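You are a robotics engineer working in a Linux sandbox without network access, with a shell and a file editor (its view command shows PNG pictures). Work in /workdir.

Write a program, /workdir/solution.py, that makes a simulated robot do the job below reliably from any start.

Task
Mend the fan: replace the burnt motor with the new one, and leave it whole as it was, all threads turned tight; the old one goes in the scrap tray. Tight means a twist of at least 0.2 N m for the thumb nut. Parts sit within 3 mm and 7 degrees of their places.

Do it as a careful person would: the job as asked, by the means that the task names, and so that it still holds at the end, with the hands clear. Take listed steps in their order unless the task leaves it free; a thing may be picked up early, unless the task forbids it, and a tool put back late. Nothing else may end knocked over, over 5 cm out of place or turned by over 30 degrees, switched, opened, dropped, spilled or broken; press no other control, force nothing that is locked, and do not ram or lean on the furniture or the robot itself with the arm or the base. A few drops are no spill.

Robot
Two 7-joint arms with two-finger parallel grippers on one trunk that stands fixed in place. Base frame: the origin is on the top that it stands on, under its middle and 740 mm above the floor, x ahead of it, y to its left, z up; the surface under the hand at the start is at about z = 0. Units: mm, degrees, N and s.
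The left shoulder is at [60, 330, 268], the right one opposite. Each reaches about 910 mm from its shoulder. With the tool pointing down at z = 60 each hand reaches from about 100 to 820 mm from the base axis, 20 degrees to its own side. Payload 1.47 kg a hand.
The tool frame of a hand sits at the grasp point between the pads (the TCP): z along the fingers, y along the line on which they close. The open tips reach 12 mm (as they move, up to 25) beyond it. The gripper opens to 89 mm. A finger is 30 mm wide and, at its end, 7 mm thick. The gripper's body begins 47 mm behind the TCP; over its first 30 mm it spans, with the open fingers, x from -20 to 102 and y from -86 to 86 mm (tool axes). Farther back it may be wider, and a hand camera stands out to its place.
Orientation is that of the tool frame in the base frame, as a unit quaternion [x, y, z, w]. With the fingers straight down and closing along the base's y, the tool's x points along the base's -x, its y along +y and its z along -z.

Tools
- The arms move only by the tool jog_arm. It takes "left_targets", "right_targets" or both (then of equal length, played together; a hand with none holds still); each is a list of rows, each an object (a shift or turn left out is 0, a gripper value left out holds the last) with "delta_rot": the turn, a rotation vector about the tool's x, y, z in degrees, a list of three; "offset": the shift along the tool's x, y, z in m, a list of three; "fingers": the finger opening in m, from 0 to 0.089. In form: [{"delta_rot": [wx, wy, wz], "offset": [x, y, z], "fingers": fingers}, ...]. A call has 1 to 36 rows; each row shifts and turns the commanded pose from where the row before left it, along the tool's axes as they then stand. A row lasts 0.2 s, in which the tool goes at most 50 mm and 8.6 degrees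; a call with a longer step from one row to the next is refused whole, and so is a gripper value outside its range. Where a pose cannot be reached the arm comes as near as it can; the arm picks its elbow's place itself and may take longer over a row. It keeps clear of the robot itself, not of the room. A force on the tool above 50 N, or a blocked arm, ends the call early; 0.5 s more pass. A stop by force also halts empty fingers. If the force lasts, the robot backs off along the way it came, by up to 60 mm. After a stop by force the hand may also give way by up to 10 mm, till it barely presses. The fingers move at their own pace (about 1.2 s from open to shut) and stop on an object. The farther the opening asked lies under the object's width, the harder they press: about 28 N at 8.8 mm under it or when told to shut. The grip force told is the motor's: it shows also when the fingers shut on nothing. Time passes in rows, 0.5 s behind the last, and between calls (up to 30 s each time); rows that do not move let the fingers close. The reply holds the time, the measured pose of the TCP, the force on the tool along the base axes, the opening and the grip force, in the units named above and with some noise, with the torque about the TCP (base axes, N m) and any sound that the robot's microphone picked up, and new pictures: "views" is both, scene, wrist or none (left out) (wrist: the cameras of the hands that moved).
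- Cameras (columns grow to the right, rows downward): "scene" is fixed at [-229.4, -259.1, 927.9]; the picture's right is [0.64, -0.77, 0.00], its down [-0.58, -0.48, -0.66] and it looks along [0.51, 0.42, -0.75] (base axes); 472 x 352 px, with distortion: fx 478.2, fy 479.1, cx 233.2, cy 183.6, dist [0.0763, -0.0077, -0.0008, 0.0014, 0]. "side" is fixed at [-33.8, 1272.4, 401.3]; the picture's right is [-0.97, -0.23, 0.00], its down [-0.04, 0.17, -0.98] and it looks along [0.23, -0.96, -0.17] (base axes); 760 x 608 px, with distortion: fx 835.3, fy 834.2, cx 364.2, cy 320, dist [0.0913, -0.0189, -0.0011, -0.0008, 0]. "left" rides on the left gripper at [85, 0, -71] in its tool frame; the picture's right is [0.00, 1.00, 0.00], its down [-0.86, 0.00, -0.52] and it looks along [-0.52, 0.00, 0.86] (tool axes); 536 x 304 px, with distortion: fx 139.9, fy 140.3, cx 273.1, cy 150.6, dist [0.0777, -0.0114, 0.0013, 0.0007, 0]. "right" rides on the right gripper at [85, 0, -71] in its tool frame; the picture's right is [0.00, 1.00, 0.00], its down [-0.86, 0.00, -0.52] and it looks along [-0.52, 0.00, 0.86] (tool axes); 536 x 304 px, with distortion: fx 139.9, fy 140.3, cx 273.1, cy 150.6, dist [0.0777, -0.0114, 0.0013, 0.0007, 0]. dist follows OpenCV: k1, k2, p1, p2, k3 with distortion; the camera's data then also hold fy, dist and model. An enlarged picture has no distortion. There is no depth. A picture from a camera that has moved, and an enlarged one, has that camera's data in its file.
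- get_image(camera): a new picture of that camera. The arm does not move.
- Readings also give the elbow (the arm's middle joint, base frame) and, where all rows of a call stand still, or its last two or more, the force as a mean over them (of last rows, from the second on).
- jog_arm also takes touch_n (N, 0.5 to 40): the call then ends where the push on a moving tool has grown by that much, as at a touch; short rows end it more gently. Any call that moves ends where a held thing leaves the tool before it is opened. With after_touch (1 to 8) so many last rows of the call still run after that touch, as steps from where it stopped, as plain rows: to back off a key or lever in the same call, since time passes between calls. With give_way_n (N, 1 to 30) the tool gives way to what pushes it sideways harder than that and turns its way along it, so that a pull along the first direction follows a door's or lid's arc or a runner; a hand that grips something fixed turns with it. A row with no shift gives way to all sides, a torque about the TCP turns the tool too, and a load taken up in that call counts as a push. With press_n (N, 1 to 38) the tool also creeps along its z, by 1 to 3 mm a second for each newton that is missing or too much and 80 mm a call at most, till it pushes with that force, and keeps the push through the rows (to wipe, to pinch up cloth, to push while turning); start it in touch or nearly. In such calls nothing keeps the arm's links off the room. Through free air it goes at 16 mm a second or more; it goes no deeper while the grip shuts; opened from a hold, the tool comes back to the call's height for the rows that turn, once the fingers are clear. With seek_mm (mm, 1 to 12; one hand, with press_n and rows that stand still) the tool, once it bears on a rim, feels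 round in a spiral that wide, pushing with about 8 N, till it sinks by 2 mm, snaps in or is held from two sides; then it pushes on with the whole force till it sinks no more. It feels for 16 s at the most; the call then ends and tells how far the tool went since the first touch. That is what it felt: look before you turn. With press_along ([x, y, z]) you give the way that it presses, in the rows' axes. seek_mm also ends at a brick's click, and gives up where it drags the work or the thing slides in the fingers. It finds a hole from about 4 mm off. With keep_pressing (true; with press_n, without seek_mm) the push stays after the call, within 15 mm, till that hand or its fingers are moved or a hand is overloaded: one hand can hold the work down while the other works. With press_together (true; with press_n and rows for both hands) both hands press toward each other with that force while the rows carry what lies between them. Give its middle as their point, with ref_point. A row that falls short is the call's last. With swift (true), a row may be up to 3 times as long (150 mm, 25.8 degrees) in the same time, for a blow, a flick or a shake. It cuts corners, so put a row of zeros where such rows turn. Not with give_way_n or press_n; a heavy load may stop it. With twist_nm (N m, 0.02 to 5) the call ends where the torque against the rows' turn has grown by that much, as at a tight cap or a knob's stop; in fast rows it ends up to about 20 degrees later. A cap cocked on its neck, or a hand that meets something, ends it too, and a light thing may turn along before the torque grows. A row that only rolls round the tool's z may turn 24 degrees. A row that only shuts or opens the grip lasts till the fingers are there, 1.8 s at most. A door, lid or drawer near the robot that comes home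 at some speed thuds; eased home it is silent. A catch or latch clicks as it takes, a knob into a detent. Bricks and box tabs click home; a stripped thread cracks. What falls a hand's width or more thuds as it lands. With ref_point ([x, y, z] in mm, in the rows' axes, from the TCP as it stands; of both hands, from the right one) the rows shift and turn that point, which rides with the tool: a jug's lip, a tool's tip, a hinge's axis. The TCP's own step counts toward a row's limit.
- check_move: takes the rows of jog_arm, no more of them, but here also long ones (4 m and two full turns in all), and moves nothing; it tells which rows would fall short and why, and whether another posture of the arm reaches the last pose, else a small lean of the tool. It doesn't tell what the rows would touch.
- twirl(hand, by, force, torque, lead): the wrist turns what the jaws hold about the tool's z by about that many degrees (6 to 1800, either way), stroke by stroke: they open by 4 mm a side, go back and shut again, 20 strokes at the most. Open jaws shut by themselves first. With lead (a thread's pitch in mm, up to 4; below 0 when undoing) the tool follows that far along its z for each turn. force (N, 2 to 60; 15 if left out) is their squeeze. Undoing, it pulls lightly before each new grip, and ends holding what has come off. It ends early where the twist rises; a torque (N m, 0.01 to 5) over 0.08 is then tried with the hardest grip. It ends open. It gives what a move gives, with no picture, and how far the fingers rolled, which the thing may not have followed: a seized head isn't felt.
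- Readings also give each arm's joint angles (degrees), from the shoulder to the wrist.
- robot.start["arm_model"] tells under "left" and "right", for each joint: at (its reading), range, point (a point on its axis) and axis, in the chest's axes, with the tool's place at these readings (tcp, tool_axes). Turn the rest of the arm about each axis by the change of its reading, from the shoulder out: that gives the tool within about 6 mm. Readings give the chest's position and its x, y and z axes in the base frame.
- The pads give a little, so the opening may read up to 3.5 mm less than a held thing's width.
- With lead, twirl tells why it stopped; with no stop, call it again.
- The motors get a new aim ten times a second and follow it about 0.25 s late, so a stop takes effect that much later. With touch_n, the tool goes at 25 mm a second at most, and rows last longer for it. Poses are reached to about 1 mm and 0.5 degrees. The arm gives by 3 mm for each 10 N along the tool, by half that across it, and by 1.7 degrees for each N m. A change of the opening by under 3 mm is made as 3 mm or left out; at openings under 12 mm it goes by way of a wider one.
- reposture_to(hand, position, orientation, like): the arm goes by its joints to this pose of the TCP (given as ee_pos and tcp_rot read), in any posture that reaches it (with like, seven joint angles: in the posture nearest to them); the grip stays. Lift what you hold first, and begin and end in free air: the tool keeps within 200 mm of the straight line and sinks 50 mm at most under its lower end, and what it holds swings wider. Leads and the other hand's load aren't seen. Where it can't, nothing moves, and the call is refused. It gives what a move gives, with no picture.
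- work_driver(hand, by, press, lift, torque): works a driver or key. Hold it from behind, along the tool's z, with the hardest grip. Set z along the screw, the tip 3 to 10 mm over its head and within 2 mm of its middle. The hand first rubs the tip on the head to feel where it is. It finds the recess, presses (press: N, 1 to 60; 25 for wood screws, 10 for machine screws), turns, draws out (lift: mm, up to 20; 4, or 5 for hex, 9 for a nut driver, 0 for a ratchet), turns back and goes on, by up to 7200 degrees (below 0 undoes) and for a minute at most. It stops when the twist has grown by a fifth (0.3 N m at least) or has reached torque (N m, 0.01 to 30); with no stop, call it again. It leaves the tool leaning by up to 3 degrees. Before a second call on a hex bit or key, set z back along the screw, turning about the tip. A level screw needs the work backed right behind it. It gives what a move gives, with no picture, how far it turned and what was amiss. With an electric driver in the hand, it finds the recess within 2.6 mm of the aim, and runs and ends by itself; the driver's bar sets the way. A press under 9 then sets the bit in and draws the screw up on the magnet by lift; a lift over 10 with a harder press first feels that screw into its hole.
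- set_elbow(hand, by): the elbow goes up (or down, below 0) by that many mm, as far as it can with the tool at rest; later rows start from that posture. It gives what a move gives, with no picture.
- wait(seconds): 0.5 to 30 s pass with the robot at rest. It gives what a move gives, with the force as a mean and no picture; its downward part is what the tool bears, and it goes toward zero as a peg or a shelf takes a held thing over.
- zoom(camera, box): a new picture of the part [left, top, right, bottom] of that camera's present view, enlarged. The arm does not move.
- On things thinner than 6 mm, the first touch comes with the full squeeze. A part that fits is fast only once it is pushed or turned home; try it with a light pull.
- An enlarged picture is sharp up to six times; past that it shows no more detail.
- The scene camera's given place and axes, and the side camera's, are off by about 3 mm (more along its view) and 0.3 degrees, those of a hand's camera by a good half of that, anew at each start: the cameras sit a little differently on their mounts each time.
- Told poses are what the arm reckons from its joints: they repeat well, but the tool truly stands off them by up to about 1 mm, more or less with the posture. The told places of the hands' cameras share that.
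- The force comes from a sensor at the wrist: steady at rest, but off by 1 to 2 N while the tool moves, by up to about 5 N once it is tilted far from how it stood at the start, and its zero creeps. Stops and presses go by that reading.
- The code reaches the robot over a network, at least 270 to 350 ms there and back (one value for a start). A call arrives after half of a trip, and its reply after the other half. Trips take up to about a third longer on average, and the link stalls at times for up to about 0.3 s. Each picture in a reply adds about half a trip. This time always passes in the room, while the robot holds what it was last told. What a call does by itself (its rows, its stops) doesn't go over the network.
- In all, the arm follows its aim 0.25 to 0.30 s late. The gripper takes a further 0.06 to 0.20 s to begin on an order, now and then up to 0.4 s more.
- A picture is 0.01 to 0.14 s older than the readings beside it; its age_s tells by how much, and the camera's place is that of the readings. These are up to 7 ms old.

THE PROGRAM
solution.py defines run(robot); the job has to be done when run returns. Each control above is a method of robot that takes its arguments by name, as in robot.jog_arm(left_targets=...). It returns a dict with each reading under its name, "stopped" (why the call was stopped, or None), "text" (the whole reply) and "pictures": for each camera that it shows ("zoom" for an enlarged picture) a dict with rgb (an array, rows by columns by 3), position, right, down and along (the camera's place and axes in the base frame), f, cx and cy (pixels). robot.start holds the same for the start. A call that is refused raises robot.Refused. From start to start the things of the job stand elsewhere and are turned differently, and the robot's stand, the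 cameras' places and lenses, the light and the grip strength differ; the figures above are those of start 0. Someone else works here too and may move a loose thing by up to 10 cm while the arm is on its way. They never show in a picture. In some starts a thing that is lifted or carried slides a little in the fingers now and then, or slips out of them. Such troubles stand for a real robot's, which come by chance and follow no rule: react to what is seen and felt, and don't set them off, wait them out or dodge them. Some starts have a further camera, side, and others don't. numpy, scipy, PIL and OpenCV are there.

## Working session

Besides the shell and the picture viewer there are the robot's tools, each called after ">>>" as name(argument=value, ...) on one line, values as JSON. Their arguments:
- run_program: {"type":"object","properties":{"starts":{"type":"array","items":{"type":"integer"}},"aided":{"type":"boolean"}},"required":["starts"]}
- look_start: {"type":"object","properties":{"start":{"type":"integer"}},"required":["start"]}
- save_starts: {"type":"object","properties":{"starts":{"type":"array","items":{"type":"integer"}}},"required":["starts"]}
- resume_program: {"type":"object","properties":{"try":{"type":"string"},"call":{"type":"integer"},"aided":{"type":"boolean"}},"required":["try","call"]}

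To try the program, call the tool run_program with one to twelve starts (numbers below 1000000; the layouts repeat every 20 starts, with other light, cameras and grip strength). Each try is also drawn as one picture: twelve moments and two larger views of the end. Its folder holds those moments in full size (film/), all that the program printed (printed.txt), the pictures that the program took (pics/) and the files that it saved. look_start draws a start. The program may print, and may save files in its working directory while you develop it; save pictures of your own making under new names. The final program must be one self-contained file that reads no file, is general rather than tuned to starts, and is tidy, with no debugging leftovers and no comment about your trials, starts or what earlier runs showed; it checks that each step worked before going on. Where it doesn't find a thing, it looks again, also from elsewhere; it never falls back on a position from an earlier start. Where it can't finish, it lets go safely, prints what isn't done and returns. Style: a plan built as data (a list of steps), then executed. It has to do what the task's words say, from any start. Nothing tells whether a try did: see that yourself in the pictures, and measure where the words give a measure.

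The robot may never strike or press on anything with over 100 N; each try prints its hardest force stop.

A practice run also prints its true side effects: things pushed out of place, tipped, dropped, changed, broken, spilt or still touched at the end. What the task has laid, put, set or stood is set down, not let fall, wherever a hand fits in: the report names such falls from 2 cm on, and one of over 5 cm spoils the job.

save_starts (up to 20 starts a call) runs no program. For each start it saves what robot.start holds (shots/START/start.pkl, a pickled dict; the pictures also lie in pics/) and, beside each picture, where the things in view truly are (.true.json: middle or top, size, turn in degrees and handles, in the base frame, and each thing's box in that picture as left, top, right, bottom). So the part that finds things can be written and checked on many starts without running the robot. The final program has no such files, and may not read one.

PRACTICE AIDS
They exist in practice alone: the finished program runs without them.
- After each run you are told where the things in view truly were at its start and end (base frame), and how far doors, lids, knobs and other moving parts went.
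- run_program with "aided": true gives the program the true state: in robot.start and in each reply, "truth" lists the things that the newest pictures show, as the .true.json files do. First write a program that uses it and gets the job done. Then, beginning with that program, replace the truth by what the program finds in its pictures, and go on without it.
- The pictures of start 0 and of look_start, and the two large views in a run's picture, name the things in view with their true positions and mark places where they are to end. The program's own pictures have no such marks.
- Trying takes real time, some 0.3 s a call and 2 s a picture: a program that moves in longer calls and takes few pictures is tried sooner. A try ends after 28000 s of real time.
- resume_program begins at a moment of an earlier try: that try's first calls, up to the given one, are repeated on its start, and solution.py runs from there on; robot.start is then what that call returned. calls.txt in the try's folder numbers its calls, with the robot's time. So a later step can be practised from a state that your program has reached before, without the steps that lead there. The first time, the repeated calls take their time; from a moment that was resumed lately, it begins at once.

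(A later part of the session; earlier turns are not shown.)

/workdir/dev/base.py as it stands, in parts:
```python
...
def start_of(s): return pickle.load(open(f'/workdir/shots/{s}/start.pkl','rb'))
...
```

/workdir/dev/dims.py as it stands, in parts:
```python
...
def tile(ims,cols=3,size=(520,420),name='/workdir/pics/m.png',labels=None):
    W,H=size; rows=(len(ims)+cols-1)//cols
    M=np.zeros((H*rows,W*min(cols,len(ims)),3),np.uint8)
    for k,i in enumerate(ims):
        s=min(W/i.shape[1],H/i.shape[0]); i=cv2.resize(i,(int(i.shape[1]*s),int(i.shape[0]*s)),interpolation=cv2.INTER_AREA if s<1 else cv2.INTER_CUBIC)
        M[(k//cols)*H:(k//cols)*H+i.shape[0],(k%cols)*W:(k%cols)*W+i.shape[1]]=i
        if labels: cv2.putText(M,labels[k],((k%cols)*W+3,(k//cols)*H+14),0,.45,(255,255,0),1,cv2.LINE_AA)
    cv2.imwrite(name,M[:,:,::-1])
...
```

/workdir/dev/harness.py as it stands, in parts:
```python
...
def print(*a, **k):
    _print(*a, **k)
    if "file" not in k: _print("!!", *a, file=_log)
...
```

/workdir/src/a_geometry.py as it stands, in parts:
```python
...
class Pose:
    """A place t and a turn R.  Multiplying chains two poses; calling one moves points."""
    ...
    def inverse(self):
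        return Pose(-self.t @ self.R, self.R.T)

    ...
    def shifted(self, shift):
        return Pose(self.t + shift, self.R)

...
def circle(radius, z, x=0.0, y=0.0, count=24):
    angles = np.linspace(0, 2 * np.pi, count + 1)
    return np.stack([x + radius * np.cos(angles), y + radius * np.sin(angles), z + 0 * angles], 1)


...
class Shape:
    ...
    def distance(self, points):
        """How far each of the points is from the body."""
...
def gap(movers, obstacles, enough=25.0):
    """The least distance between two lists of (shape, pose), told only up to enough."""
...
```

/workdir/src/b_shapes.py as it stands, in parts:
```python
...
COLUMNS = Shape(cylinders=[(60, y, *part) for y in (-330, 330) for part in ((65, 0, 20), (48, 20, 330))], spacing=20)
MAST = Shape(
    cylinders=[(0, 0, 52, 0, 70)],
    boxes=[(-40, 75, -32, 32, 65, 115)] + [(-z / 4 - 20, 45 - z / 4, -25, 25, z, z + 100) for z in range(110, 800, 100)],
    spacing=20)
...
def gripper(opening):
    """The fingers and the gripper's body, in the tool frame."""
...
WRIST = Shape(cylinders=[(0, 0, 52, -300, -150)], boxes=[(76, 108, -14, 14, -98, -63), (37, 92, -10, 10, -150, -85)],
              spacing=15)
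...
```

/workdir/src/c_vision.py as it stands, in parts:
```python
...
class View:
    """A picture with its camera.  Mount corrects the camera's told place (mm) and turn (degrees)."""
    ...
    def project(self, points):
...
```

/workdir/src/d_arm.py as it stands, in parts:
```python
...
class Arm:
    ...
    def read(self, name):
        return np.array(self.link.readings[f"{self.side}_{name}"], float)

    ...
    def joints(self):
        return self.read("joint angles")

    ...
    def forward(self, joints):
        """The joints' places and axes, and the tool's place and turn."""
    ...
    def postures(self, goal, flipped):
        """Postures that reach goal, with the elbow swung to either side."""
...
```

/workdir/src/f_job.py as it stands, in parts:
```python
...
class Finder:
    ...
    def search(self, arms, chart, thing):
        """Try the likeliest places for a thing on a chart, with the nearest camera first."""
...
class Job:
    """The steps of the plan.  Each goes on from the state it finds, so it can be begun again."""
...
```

```bash
cd /workdir && ls -t dev | head -12; cat dev/t10.py; echo ----; cat dev/t9.py; echo ---; cat dev/x1.py; sed -n '/def L(n)/,$p' dev/dims.py | head -60
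```

```text
x4.py
x3.py
xlib.py
x2.py
harness.py
base.py
refit.py
t1.py
x1.py
exp.sh
at.py
sub.py
exec(open('/workdir/dev/base.py').read())
T=list_things(); parts=[(t.shape,t.seat) for t in T.values() if t.place=='fan']
posts=Shape(cylinders=[(x, y, 5.35, 6, 105) for x, y in CORNERS]+[(0,y,5.8,6,65) for y in STUDS])
for fam in ('camera out','camera in'):
  for tilt in (25,30,35,40) if fam=='camera out' else (35,45,55):
    for swing in (-45,-30,-15,0,15,30,45):
        best=[]
        for x in range(-52,53,4):
            for y in (64,68,72,76):
                tool=hand_down([x,y,6],90+swing,-tilt)*Pose([-15,0,-24]) if fam=='camera out' else hand_down([x,y,6],270+swing,tilt)*Pose([15,0,-24])
                g=gap([(gripper(0),tool),(WRIST,tool)],parts+[(posts,Pose())],12)
                if g>4.5: best.append((y,-round(g,1),x))
        print(fam,tilt,swing,sorted(best)[:3])
----
exec(open('/workdir/dev/dry.py').read().split("if __name__")[0])
ic=Room.is_clear
def is_clear(self,arm,start,end):
    r=ic(self,arm,start,end)
    if not r and CNT[0]<6 and self.things['burnt motor'].place=='tray':
        CNT[0]+=1
        J=np.linspace(start,end,14); P=arm.tool_poses(J); o=self.other(arm)
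        print(arm.side,start.round(),end.round()); print('   z',np.array([p.t[2] for p in P]).round(),'\n   room',self.elbow_room(arm,J).round(),'\n   gap',np.array([gap(arm.bodies(p),self.obstacles(arm)+o.bodies(o.pose)) for p in P]).round())
    return r
CNT=[0]; Room.is_clear=is_clear; V=2
dry(int(sys.argv[1]))
---
import re
def run(robot):
    job = resumed_job(robot); _S["job"] = job; a, b = job.arms; out = []
    g = hand_down([300, -60, 260], 0); js = a.postures(g, False); a.swing(g, js[np.abs(js[:, 2]).argmin()])
    def probe(arm, start, step, n=33):
        p = arm.pose; mid = Pose([start.t[0], start.t[1], max(start.t[2], 200)], start.R)
        rows = [{"offset": (x.inverse(y.t) / 1000).tolist(), "delta_rot": x.turn_to(y).tolist()} for x, y in ((arm.aim, mid), (mid, start))]
        rows += [{"offset": (step @ start.R / 1000).tolist()}] * n
        t = robot.check_move(**{arm.side + "_targets": rows})["text"]
        m = re.search(r"\(row (\d+): (.*?);", t)
        out.append(dict(side=arm.side, start=(start.t, start.R), step=step, text=t, other=job.room.other(arm).joints, joints=arm.joints, opening=arm.opening))
        return (int(m[1]) - 2, m[2]) if m else (None, "")
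    for j1 in (None, 0):
        if j1 is not None:
            g = hand_down([430, -330, 380], 0); js = b.postures(g, False); b.swing(g, js[np.abs(js[:, 2]).argmin()])
            g = hand_down([300, 60, 260], 0); a.move(g)
        _print("other", b.joints)
        for z, turn in ((205, 0), (140, 0), (80, 0), (20, 0), (300, 0), (205, -90), (205, -179)) if j1 is None else ((205, 0), (80, 0)):
            line = []
            for bearing in (15, 30, 45, 60, 75, 90, 105):
                d = upright(yaw=bearing)([1, 0, 0]); r0 = 290
                k, why = probe(a, hand_down([*(b.shoulder + d * r0)[:2], z], bearing + turn), -6 * d)
                line.append(f"{r0 - 6 * k if k is not None else 0}{'' if 'other arm' in why else '(' + why[-12:] + ')'}")
            _print(z, turn, *line)
    _pk.dump(out, open("probes.pkl", "wb"))
def L(n): return pickle.load(open('/workdir/runs/'+n+'.pkl','rb'))
def overlay(view, bodies, k=2, crop=True):
    im = cv2.resize((255*(view.rgb/255)**.7).astype(np.uint8), None, fx=k, fy=k, interpolation=cv2.INTER_CUBIC)
    allp=[]
    for i,(sh,po) in enumerate(bodies):
        _,px,n,_ = view.edges(sh,po,[b for j,b in enumerate(bodies) if j!=i])
        o,w = view.nearest_edges(px,n)
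        for p,ww in zip(px,w):
            cv2.circle(im,tuple(np.rint(((p+.5)*k-.5)*8).astype(int).tolist()),8,(0,255,0) if ww>.06 else (255,0,0),-1,cv2.LINE_AA,3)
        allp.append(px)
    if crop and len(np.vstack(allp)):
        a=np.vstack(allp); lo=np.maximum(0,(a.min(0)-12)*k).astype(int); hi=((a.max(0)+12)*k).astype(int)
        im=im[lo[1]:hi[1],lo[0]:hi[0]]
    return im
def tile(ims,cols=3,size=(520,420),name='/workdir/pics/m.png',labels=None):
    W,H=size; rows=(len(ims)+cols-1)//cols
    M=np.zeros((H*rows,W*min(cols,len(ims)),3),np.uint8)
    for k,i in enumerate(ims):
        s=min(W/i.shape[1],H/i.shape[0]); i=cv2.resize(i,(int(i.shape[1]*s),int(i.shape[0]*s)),interpolation=cv2.INTER_AREA if s<1 else cv2.INTER_CUBIC)
        M[(k//cols)*H:(k//cols)*H+i.shape[0],(k%cols)*W:(k%cols)*W+i.shape[1]]=i
        if labels: cv2.putText(M,labels[k],((k%cols)*W+3,(k//cols)*H+14),0,.45,(255,255,0),1,cv2.LINE_AA)
    cv2.imwrite(name,M[:,:,::-1])
def fitdims(make, dims, items, doubt=1.0, rounds=8, free=(3,3,.3,.1,.1,3)):
    """items: [(view, pose, others)]"""
    names=list(dims); d=np.array([dims[n] for n in names],float); d0=d.copy()
    sh=make(**dims)
    poses=[fit(v,sh,p,[5,5,0,0,0,4],o)[0] for v,p,o in items]
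    nd=len(d); st=np.zeros((len(items),6)); free=np.array(free)
    for r in range(rounds):
        sh=make(**dict(zip(names,d))); shs=[make(**dict(zip(names,d+1e-4*e))) for e in np.eye(nd)]
        N=np.zeros((nd+6*len(items),)*2); b=np.zeros(len(N))
        N[:nd,:nd]+=np.eye(nd)/doubt**2; b[:nd]-=(d-d0)/doubt**2
        for i,(v,_,o) in enumerate(items):
            po=poses[i]; e=po.inverse(v.eye)
            pts,px,nr,g=v.edges(sh,po,o); off,w=v.nearest_edges(px,nr,6 if r<4 else 4)
            base=sh.outline(e); idx=np.array([np.argmin(np.linalg.norm(base-q,axis=1)) for q in po.inverse(pts)])
            Jd=np.stack([(((s.outline(e)[idx]-base[idx])@po.R.T)*g).sum(1)/1e-4 if len(s.points)==len(sh.points) else 0*off for s in shs],1)
            J=np.zeros((len(pts),len(N))); J[:,:nd]=Jd; sl=slice(nd+6*i,nd+6*i+6); J[:,sl]=leverage(pts,g,po.t)
            N+=(J.T*w)@J; b+=(J.T*w)@off
            N[sl,sl]+=np.diag(1/free**2); b[sl]-=st[i]/free**2
        x=np.linalg.solve(N,b); d+=x[:nd]
        for i in range(len(items)):
            c=x[nd+6*i:nd+6*i+6]; st[i]+=c; poses[i]=moved(poses[i],c,poses[i].t)
    sd=np.sqrt(np.diag(np.linalg.inv(N)))[:nd]
    print(', '.join(f'{n}={x:.2f}(±{s:.2f})' for n,x,s in zip(names,d,sd)))
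    sh=make(**dict(zip(names,d)))
    for (v,p,o),po in zip(items,poses): print('  ',po.t-p.t,round(wrap(po.yaw-p.yaw),2),round(agreement(v,sh,po,o),2))
    return sh,poses
def truth_pose(p,name,k=0):
    t=[t for t in p['truth'] if t['name']==name][k]
    po=upright(*t['centre'][:2],t['foot_top_z'][0],t['yaw']+90)
    off={'new motor':(-14,0,0),'burnt motor':(-14,0,0),'fan wheel':(-0.6,1.2,0)}.get(name,(0,0,0))
    return po*Pose(off)

def joint(models, items, rounds=10, verbose=True, mounts=None):
    """models: {name:(make,dims,doubt)}; items: [(view, camkey, model, pose, sigma6, others_fn)]"""
    off={}; x0=[]; sg=[]
    for m,(mk,d,db) in models.items(): off[m]=slice(len(x0),len(x0)+len(d)); x0+=list(d.values()); sg+=[db]*len(d)
    for c in sorted({i[1] for i in items},key=str): off[c]=slice(len(x0),len(x0)+6); x0+=list((mounts or {}).get(c,[0]*6)); sg+=[4,4,4,.4,.4,.4] if 'side' in str(c) else [2,2,2,.2,.2,.2]
    for k,i in enumerate(items): off[k]=slice(len(x0),len(x0)+6); x0+=[0]*6; sg+=list(i[4])
```

```bash
cd /workdir && python - <<'E'
exec(open('dev/base.py').read())
s=start_of(0)
for side in ('left','right'):
    m=s['arm_model'][side]
    print(side, np.array(m['at']), m['range']); print(np.array(m['point'])); print(np.array(m['axis'])); print(m['tcp'])
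E
grep -h REFUSED runs/021_*/log.txt | cut -c1-200 | sort | uniq -c | sort -rn | head -30; for r in 022 023 024; do cut -c1-200 runs/${r}_start14/printed.txt | head -40; done
```

```text
left [-39.44 -20.49  19.6  125.21   6.98  74.24 157.12] [[-175.0, 175.0], [-116.0, 118.0], [-175.0, 175.0], [-3.0, 181.0], [-175.0, 175.0], [-95.0, 178.0], [-175.0, 175.0]]
[[ 60.  330.    0. ]
 [ 60.  330.    0. ]
 [-19.2 264.8 274.5]
 [ 27.7 280.7 291.8]
 [354.3 408.3 273.2]
 [354.3 408.3 273.2]
 [424.4 437.9 176.2]]
[[ 0.    0.   -1.  ]
 [-0.64  0.77  0.  ]
 [ 0.27  0.22 -0.94]
 [-0.36  0.93  0.12]
 [-0.89 -0.37  0.27]
 [-0.39  0.92  0.  ]
 [-0.   -0.    1.  ]]
[424.6, 438.1, 26.4]
right [  28.18    6.84   10.9    93.84   -1.3    79.47 -140.72] [[-175.0, 175.0], [-116.0, 118.0], [-175.0, 175.0], [-3.0, 181.0], [-175.0, 175.0], [-95.0, 178.0], [-175.0, 175.0]]
[[  60.  -330.     0. ]
 [  60.  -330.     0. ]
 [  90.7 -313.5  291. ]
 [ 131.2 -280.6  284.8]
 [ 404.   -60.   298.3]
 [ 404.   -60.   298.3]
 [ 462.9  -11.9  201.3]]
[[ 0.    0.    1.  ]
 [-0.47  0.88  0.  ]
 [ 0.1   0.06  0.99]
 [-0.63  0.78  0.02]
 [ 0.76  0.62 -0.18]
 [-0.63  0.77  0.  ]
 [-0.    0.   -1.  ]]
[462.8, -11.9, 51.5]
      2   [234] REFUSED reposture_to reposture_to was refused: it found no way there; nothing moved
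      2   [232] REFUSED reposture_to reposture_to was refused: it found no way there; nothing moved
      2   [228] REFUSED reposture_to reposture_to was refused: it found no way there; nothing moved
      1   [99] REFUSED reposture_to reposture_to was refused: it found no way there; nothing moved
      1   [98] REFUSED reposture_to reposture_to was refused: it found no way there; nothing moved
      1   [97] REFUSED reposture_to reposture_to was refused: it found no way there; nothing moved
      1   [70] REFUSED reposture_to reposture_to was refused: it found no way there; nothing moved
      1   [627] REFUSED reposture_to reposture_to was refused: it found no way there; nothing moved
      1   [626] REFUSED reposture_to reposture_to was refused: it found no way there; nothing moved
      1   [625] REFUSED reposture_to reposture_to was refused: it found no way there; nothing moved
      1   [624] REFUSED reposture_to reposture_to was refused: it found no way there; nothing moved
      1   [623] REFUSED reposture_to reposture_to was refused: it found no way there; nothing moved
      1   [622] REFUSED reposture_to reposture_to was refused: it found no way there; nothing moved
      1   [621] REFUSED reposture_to reposture_to was refused: it found no way there; nothing moved
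      1   [243] REFUSED reposture_to reposture_to was refused: it found no way there; nothing moved
      1   [239] REFUSED reposture_to reposture_to was refused: it found no way there; nothing moved
      1   [233] REFUSED reposture_to reposture_to was refused: it found no way there; nothing moved
      1   [231] REFUSED reposture_to reposture_to was refused: it found no way there; nothing moved
      1   [230] REFUSED reposture_to reposture_to was refused: it found no way there; nothing moved
      1   [22] REFUSED reposture_to reposture_to was refused: it found no way there; nothing moved
      1   [229] REFUSED reposture_to reposture_to was refused: it found no way there; nothing moved
      1   [224] REFUSED reposture_to reposture_to was refused: it found no way there; nothing moved
      1   [223] REFUSED reposture_to reposture_to was refused: it found no way there; nothing moved
      1   [215] REFUSED reposture_to reposture_to was refused: it found no way there; nothing moved
      1   [210] REFUSED reposture_to reposture_to was refused: it found no way there; nothing moved
      1   [196] REFUSED reposture_to reposture_to was refused: it found no way there; nothing moved
      1   [187] REFUSED reposture_to reposture_to was refused: it found no way there; nothing moved
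      1   [186] REFUSED reposture_to reposture_to was refused: it found no way there; nothing moved
      1   [185] REFUSED reposture_to reposture_to was refused: it found no way there; nothing moved
      1   [184] REFUSED reposture_to reposture_to was refused: it found no way there; nothing moved
Traceback (most recent call last):
  File "solution.py", line 1467, in <module>
    _MODEL = {"left": {"at": [-39.44, -20.49, 19.6, 125.21, 6.98, 74.24, 157.12], "range": [[-175.0, 175.0], [-116.0, 118.0], [-175.0, 175.0], [-3.0, 181.0], [-175.0, 175.0], [-95.0, 178.0], [-175.0, 
                                                                                                                                                                                                        
NameError: name 'false' is not defined. Did you mean: 'False'?
yaw110 ok [  73    4    2  116    0   60 -104] -> [  69    5    7  115    0   60 -174] 3.3
yaw140 ok [  69    5    7  115    0   60 -174] -> [  69    4    7  116    0   60 -144] 1.6
yaw110 ok [  69    4    7  116    0   60 -144] -> [  77    5   -1  115    0   60 -175] 1.7
yaw80 ok [  77    5   -1  115    0   60 -175] -> [ 72   5   4 115   0  60 156] 7.4
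yaw60 ok [ 72   5   4 115   0  60 156] -> [ 71   5   5 115   0  60 136] 1.5
yaw30 ok [ 71   5   5 115   0  60 136] -> [ 70   5   6 115  -1  60 106] 1.6
yaw0 ok [ 70   5   6 115  -1  60 106] -> [ 68   5   8 115  -1  60  76] 1.7
yaw60 ok [ 68   5   8 115  -1  60  76] -> [ 69   5   7 115  -1  60 136] 2.2
yaw110 ok [ 69   5   7 115  -1  60 136] -> [  72    5    4  115    0   60 -174] 7.1
y-196.7 yaw60 REFUSED [  72    5    4  115    0   60 -174] [ 77  14   0 103   0  63 137]
    left hand would fall short: row 5, 6, 7 (row 5: the arm would meet the other arm; short by 8.0 mm and 7.0 degrees; no clear posture reaches the last pose from here; it does with the tool turned by
   again REFUSED [  72    5    4  115    0   60 -174] [ 77  14   0 103   0  63 137]
   near REFUSED [  72    5    4  115    0   60 -174] [  70   15    8  103   -2   63 -221]
   j3=30 REFUSED [  72    5    4  115    0   60 -174] [ 50  16  30 103  -9  63 144]
   free REFUSED [  72    5    4  115    0   60 -174] None
y-142 yaw0 ok [  72    5    4  115    0   60 -174] -> [ 74   4   2 116   0  60  76] 7.8
y-196.7 yaw60 REFUSED [ 74   4   2 116   0  60  76] [ 77  14   0 103   0  63 137]
    left hand would fall short: row 5, 6, 7, 8 (row 5: the arm would meet the other arm; short by 7.0 mm and 8.0 degrees; no clear posture reaches the last pose from here; it does with the tool turned
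   again REFUSED [ 74   4   2 116   0  60  76] [ 77  14   0 103   0  63 137]
   near REFUSED [ 74   4   2 116   0  60  76] [ 79  14  -1 103   0  63 137]
   j3=30 REFUSED [ 74   4   2 116   0  60  76] [ 50  16  30 103  -9  63 144]
   free REFUSED [ 74   4   2 116   0  60  76] None
y-90 yaw60 ok [ 74   4   2 116   0  60  76] -> [ 72  -5   2 126   0  58 134] 4.1
y-196.7 yaw90 REFUSED [ 72  -5   2 126   0  58 134] [ 77  14   0 103   0  63 167]
    left hand would fall short: row 4 (row 4: the arm would meet the other arm; short by 23.0 mm and 7.0 degrees; no clear posture reaches the last pose from here; it does with the tool turned by [0.0
   again REFUSED [ 72  -5   2 126   0  58 134] [ 77  14   0 103   0  63 167]
   near REFUSED [ 72  -5   2 126   0  58 134] [ 74  14   4 103  -1  63 168]
   j3=30 REFUSED [ 72  -5   2 126   0  58 134] [ 51  16  30 103  -9  63 174]
   free REFUSED [ 72  -5   2 126   0  58 134] None
other [-44.3 -20.   -0.1 112.   -0.2  88.   20.5]
205 0 164 182 194 194 188 182 296(robot's body)
140 0 170 182 188 188 170 170 296(robot's body)
80 0 152 164 170 176 170 170 296(robot's body)
20 0 152 164 170 170 158 290(robot's body) 296(robot's body)
300 0 140 158 176 182 188 188 284(robot's body)
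205 -90 164 176 182 188 188 188 296(robot's body)
205 -179 206 236 242 242 236 206 296(robot's body)
other [ -0.3 -20.    0.2 112.    0.   88.1   0. ]
205 0 116 128 140 164 182 194 296(robot's body)
80 0 122(robot's body) 116 122 146 164 170 296(robot's body)
```

```bash
cd /workdir && cat > dev/sk.py <<'E'
exec(open('dev/base.py').read())
def skeleton(self, joints):
    places, axes, tcp, R = self.forward(joints)
    shoulder, elbow, wrist, flange = (places[:, k] for k in (1, 3, 5, 6))
    upper, fore, hand = places[:, 2] - shoulder, axes[:, 4], flange - wrist
    fore = fore * np.sign(((wrist-elbow)*fore).sum(1,keepdims=True))
    o = self.outward
    return np.stack([shoulder, shoulder - 78*o*axes[:,1], shoulder - 60*o*axes[:,1] + .3*upper, shoulder+.6*upper - 10*o*axes[:,1], elbow, elbow+70*o*axes[:,3],
        wrist-255*fore+35*o*axes[:,3], wrist-170*fore, wrist-85*fore+25*o*axes[:,5], wrist+45*o*axes[:,5], wrist, flange, (flange+tcp)/2],1)
ims=[]
for s in map(int,sys.argv[1:]):
    class R:
        class Refused(Exception): pass
        start=start_of(s)
    job=Job(R())
    for cam in ('scene','side'):
        if cam not in R.start['pictures']: continue
        v=View(R.start['pictures'][cam]); k=2 if cam=='scene' else 1.3
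        im=cv2.resize(v.rgb.astype(np.uint8),None,fx=k,fy=k,interpolation=cv2.INTER_CUBIC)
        for a in job.arms:
            for p in skeleton(a,a.joints[None])[0]:
                px=v.project(p[None])[0]; r=56*v.focal[0]/np.linalg.norm(p-v.eye)
                cv2.circle(im,tuple(int(x) for x in px*k),int(r*k),(255,0,0) if a.outward>0 else (0,0,255),1,cv2.LINE_AA)
        ims.append(im)
tile(ims,2,(900,700))
E
python dev/sk.py 0 3
```

```text
(no output)
```

View /workdir/pics/m.png

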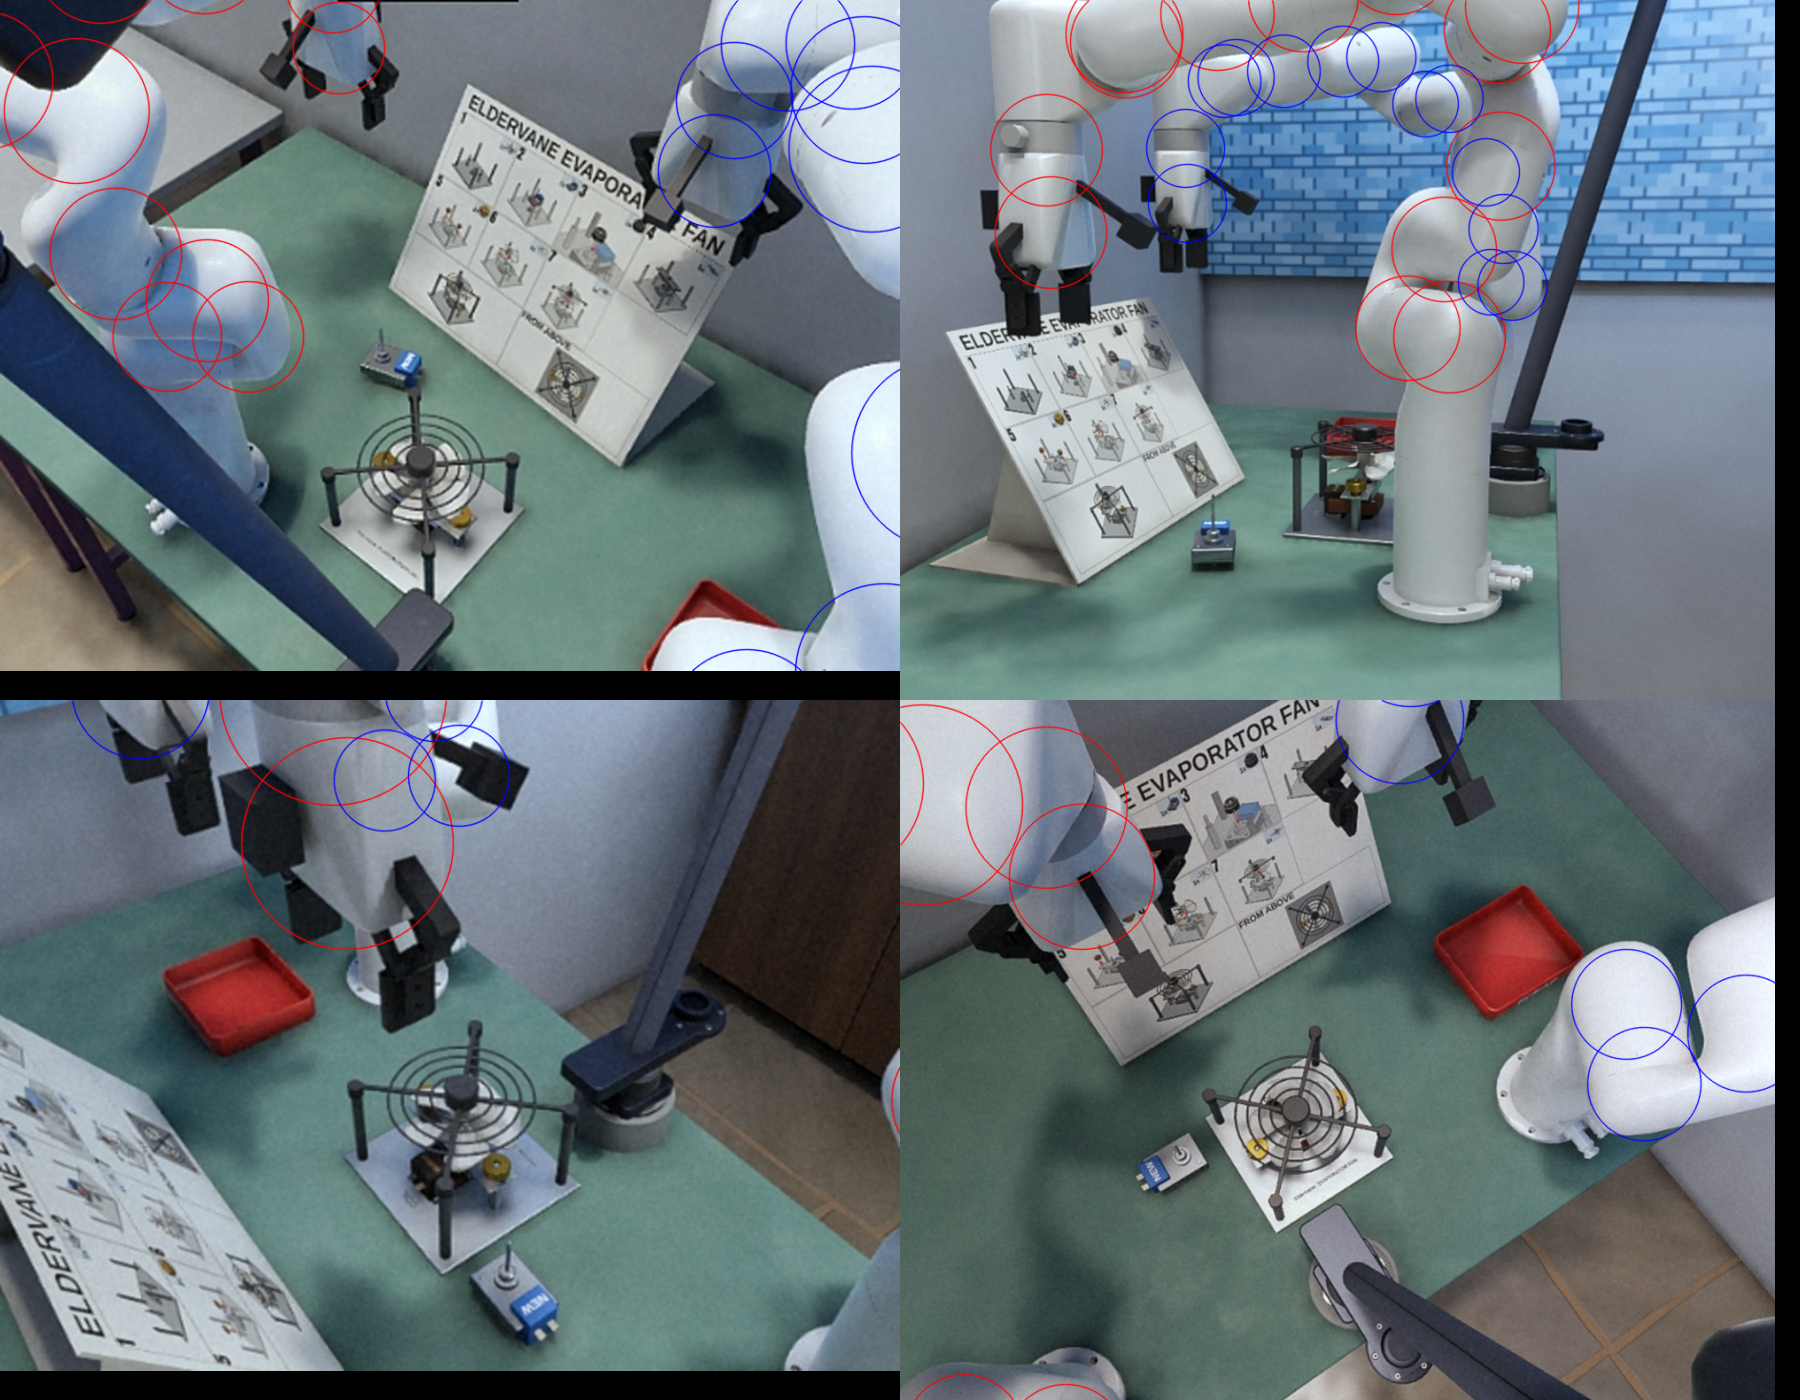

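```bash
cd /workdir && cat > dev/sk2.py <<'E'
exec(open('dev/base.py').read())
import re
def skeleton(self, joints):
    places, axes, tcp, R = self.forward(joints)
    shoulder, elbow, wrist, flange = (places[:, k] for k in (1, 3, 5, 6))
    upper, fore = places[:, 2] - shoulder, axes[:, 4]
    fore = fore * np.sign(((wrist-elbow)*fore).sum(1,keepdims=True))
    o = self.outward
    return np.stack([shoulder, shoulder - 78*o*axes[:,1], shoulder - 60*o*axes[:,1] + .3*upper, shoulder+.6*upper - 10*o*axes[:,1], elbow, elbow+70*o*axes[:,3],
        wrist-255*fore+35*o*axes[:,3], wrist-170*fore, wrist-85*fore+25*o*axes[:,5], wrist+45*o*axes[:,5], wrist, tcp+R@[0,0,-260], tcp+R@[0,0,-170], tcp+R@[0,0,-80], tcp+R@[92,0,-80]],1)
RAD=np.array([56]*14+[25])
class R:
    class Refused(Exception): pass
    start=start_of(14)
job=Job(R()); a,b=job.arms
print([ (a.axes[4]@(a.pivots[5]-a.pivots[3]), ) for a in job.arms])
for p in pickle.load(open('runs/024_start14/probes.pkl','rb')):
    m=re.search(r"\(row (\d+): (.*?);", p['text'])
    if not m: continue
    k=int(m[1])-2; po=Pose(*p['start']).shifted(p['step']*max(k,0))
    js=a.postures(po,False)
    if not len(js): print('none'); continue
    j=js[np.abs(js[:,2]).argmin()]
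    A=skeleton(a,j[None])[0]; B=skeleton(b,p['other'][None])[0]
    d=np.linalg.norm(A[:,None]-B,axis=2)-RAD[:,None]-RAD
    hand=[(gripper(89),po),(WRIST,po)]
    hd=min(s.distance(q.inverse(B)).min() for s,q in hand)-56
    print(po.t.round(),round(po.yaw),m[2][-14:],'arm',d.min().round(),np.unravel_index(d.argmin(),d.shape)[0],np.unravel_index(d.argmin(),d.shape)[1],'hand-spheres',hd.round(),'col',round(gap(hand,[(COLUMNS,Pose())],100)),'mast',(MAST.distance(A)-RAD).min().round(), round(gap(hand,[(MAST,Pose())],100)))
E
python dev/sk2.py
```

```text
[(np.float64(-342.5355817637451),), (np.float64(342.50480312393233),)]
[ 219. -288.  205.] 0  the other arm arm -6.0 13 1 hand-spheres 17.0 col 69 mast 133.0 100
[ 218. -239.  205.] 0  the other arm arm -2.0 13 1 hand-spheres 27.0 col 86 mast 157.0 100
[ 197. -193.  205.] 0  the other arm arm 5.0 13 1 hand-spheres 30.0 col 98 mast 142.0 100
[ 157. -162.  205.] 0  the other arm arm 9.0 13 1 hand-spheres 21.0 col 97 mast 120.0 100
[ 109. -148.  205.] 0  the other arm arm 11.0 12 2 hand-spheres 13.0 col 92 mast 92.0 94
[  60. -148.  205.] 0  the other arm arm 10.0 12 2 hand-spheres 12.0 col 86 mast 49.0 56
[-15. -50. 205.] 0 e robot's body arm 124.0 11 3 hand-spheres 126.0 col 100 mast -31.0 0
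[ 224. -286.  140.] 0  the other arm arm 6.0 12 1 hand-spheres 6.0 col 70 mast 129.0 100
[ 218. -239.  140.] 0  the other arm arm 5.0 12 1 hand-spheres 5.0 col 83 mast 147.0 100
[ 193. -197.  140.] 0  the other arm arm 6.0 12 1 hand-spheres 6.0 col 89 mast 134.0 100
[ 154. -167.  140.] 0  the other arm arm 10.0 12 1 hand-spheres 10.0 col 88 mast 115.0 96
[ 104. -166.  140.] 0  the other arm arm -1.0 12 2 hand-spheres -5.0 col 71 mast 88.0 100
[  60. -160.  140.] 0  the other arm arm 3.0 12 2 hand-spheres 0.0 col 70 mast 36.0 39
[-15. -50. 140.] 0 e robot's body arm 125.0 11 3 hand-spheres 126.0 col 100 mast -31.0 0
[ 207. -291.   80.] 0  the other arm arm -16.0 12 1 hand-spheres -14.0 col 52 mast 115.0 100
[ 202. -248.   80.] 0  the other arm arm -19.0 12 1 hand-spheres -17.0 col 65 mast 132.0 100
[ 180. -210.   80.] 0  the other arm arm -18.0 12 1 hand-spheres -16.0 col 71 mast 117.0 100
[ 148. -178.   80.] 0  the other arm arm -8.0 12 1 hand-spheres -6.0 col 76 mast 98.0 90
[ 104. -166.   80.] 0  the other arm arm -8.0 11 2 hand-spheres -5.0 col 71 mast 58.0 61
[  60. -160.   80.] 0  the other arm arm -3.0 11 2 hand-spheres 0.0 col 70 mast 33.0 34
[-15. -50.  80.] 0 e robot's body arm 125.0 11 2 hand-spheres 128.0 col 100 mast -38.0 0
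[ 207. -291.   20.] 0  the other arm arm -18.0 10 1 hand-spheres -14.0 col 53 mast 108.0 100
[ 202. -248.   20.] 0  the other arm arm -20.0 11 1 hand-spheres -17.0 col 65 mast 121.0 100
[ 180. -210.   20.] 0  the other arm arm -19.0 11 1 hand-spheres -16.0 col 71 mast 117.0 100
[ 145. -183.   20.] 0  the other arm arm -15.0 11 1 hand-spheres -12.0 col 71 mast 93.0 91
[ 101. -177.   20.] 0  the other arm arm -14.0 11 1 hand-spheres -10.0 col 59 mast 50.0 55
[ 60. -40.  20.] 0 e robot's body arm 126.0 11 2 hand-spheres 122.0 col 100 mast -48.0 0
[-15. -50.  20.] 0 e robot's body arm 135.0 11 2 hand-spheres 131.0 col 100 mast -49.0 0
[ 195. -294.  300.] 0  the other arm arm 10.0 13 2 hand-spheres 5.0 col 70 mast 120.0 100
[ 197. -251.  300.] 0  the other arm arm 9.0 13 2 hand-spheres 18.0 col 88 mast 151.0 100
[ 185. -206.  300.] 0  the other arm arm 12.0 13 2 hand-spheres 36.0 col 100 mast 144.0 100
[ 151. -172.  300.] 0  the other arm arm 9.0 13 2 hand-spheres 36.0 col 100 mast 131.0 100
[ 109. -148.  300.] 0  the other arm arm 13.0 13 2 hand-spheres 41.0 col 100 mast 114.0 97
[  60. -142.  300.] 0  the other arm arm 17.0 13 2 hand-spheres 37.0 col 100 mast 71.0 76
[-13. -56. 300.] 0 e robot's body arm 119.0 12 3 hand-spheres 121.0 col 100 mast -20.0 0
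[ 219. -288.  205.] 0  the other arm arm -6.0 13 1 hand-spheres -22.0 col 20 mast 133.0 100
[ 213. -242.  205.] 0  the other arm arm -8.0 13 1 hand-spheres -37.0 col 32 mast 154.0 100
[ 189. -201.  205.] 0  the other arm arm -7.0 13 1 hand-spheres -41.0 col 38 mast 138.0 100
[ 154. -167.  205.] 0  the other arm arm 3.0 13 1 hand-spheres -33.0 col 44 mast 118.0 100
[ 109. -148.  205.] 0  the other arm arm 11.0 12 2 hand-spheres -16.0 col 44 mast 92.0 100
[  60. -142.  205.] 0  the other arm arm 16.0 12 2 hand-spheres 4.0 col 44 mast 54.0 47
[-15. -50. 205.] 0 e robot's body arm 124.0 11 3 hand-spheres 109.0 col 100 mast -31.0 0
[ 259. -277.  205.] 0  the other arm arm -16.0 14 1 hand-spheres -15.0 col 50 mast 145.0 100
[ 265. -212.  205.] 0  the other arm arm -6.0 14 1 hand-spheres -3.0 col 80 mast 178.0 100
[ 231. -159.  205.] 0  the other arm arm -7.0 14 1 hand-spheres -0.0 col 86 mast 161.0 100
[ 181. -120.  205.] 0  the other arm arm -3.0 14 1 hand-spheres 3.0 col 86 mast 140.0 96
[ 121. -102.  205.] 0  the other arm arm 5.0 14 1 hand-spheres 8.0 col 80 mast 93.0 53
[  60. -124.  205.] 0  the other arm arm -1.0 14 1 hand-spheres -5.0 col 50 mast 48.0 78
[-15. -50. 205.] 0 e robot's body arm 79.0 14 2 hand-spheres 80.0 col 100 mast -31.0 0
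[ 172. -300.  205.] 0  the other arm arm 5.0 13 0 hand-spheres 19.0 col 30 mast 118.0 100
[ 171. -266.  205.] 0  the other arm arm 1.0 13 1 hand-spheres 11.0 col 38 mast 130.0 100
[ 159. -231.  205.] 0  the other arm arm -10.0 13 1 hand-spheres 5.0 col 48 mast 121.0 100
[ 142. -188.  205.] 0  the other arm arm -7.0 13 1 hand-spheres 16.0 col 69 mast 110.0 100
[ 107. -154.  205.] 0  the other arm arm -2.0 13 1 hand-spheres 27.0 col 87 mast 93.0 99
[  60. -136.  205.] 0  the other arm arm 5.0 13 1 hand-spheres 29.0 col 98 mast 45.0 54
[-15. -50. 205.] 0 e robot's body arm 104.0 13 1 hand-spheres 117.0 col 100 mast -31.0 0
[ 178. -298.   80.] 0 e robot's body arm 10.0 10 1 hand-spheres 14.0 col 22 mast 104.0 100
[ 161. -272.   80.] 0  the other arm arm -8.0 12 1 hand-spheres -6.0 col 17 mast 108.0 100
[ 146. -244.   80.] 0  the other arm arm -24.0 12 1 hand-spheres -22.0 col 23 mast 96.0 100
[ 133. -204.   80.] 0  the other arm arm -23.0 12 1 hand-spheres -21.0 col 46 mast 88.0 100
[ 103. -172.   80.] 0  the other arm arm -19.0 12 1 hand-spheres -17.0 col 65 mast 60.0 63
[  60. -160.   80.] 0  the other arm arm -18.0 12 1 hand-spheres -16.0 col 70 mast 33.0 34
[-15. -50.  80.] 0 e robot's body arm 105.0 12 1 hand-spheres 108.0 col 100 mast -38.0 0
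```

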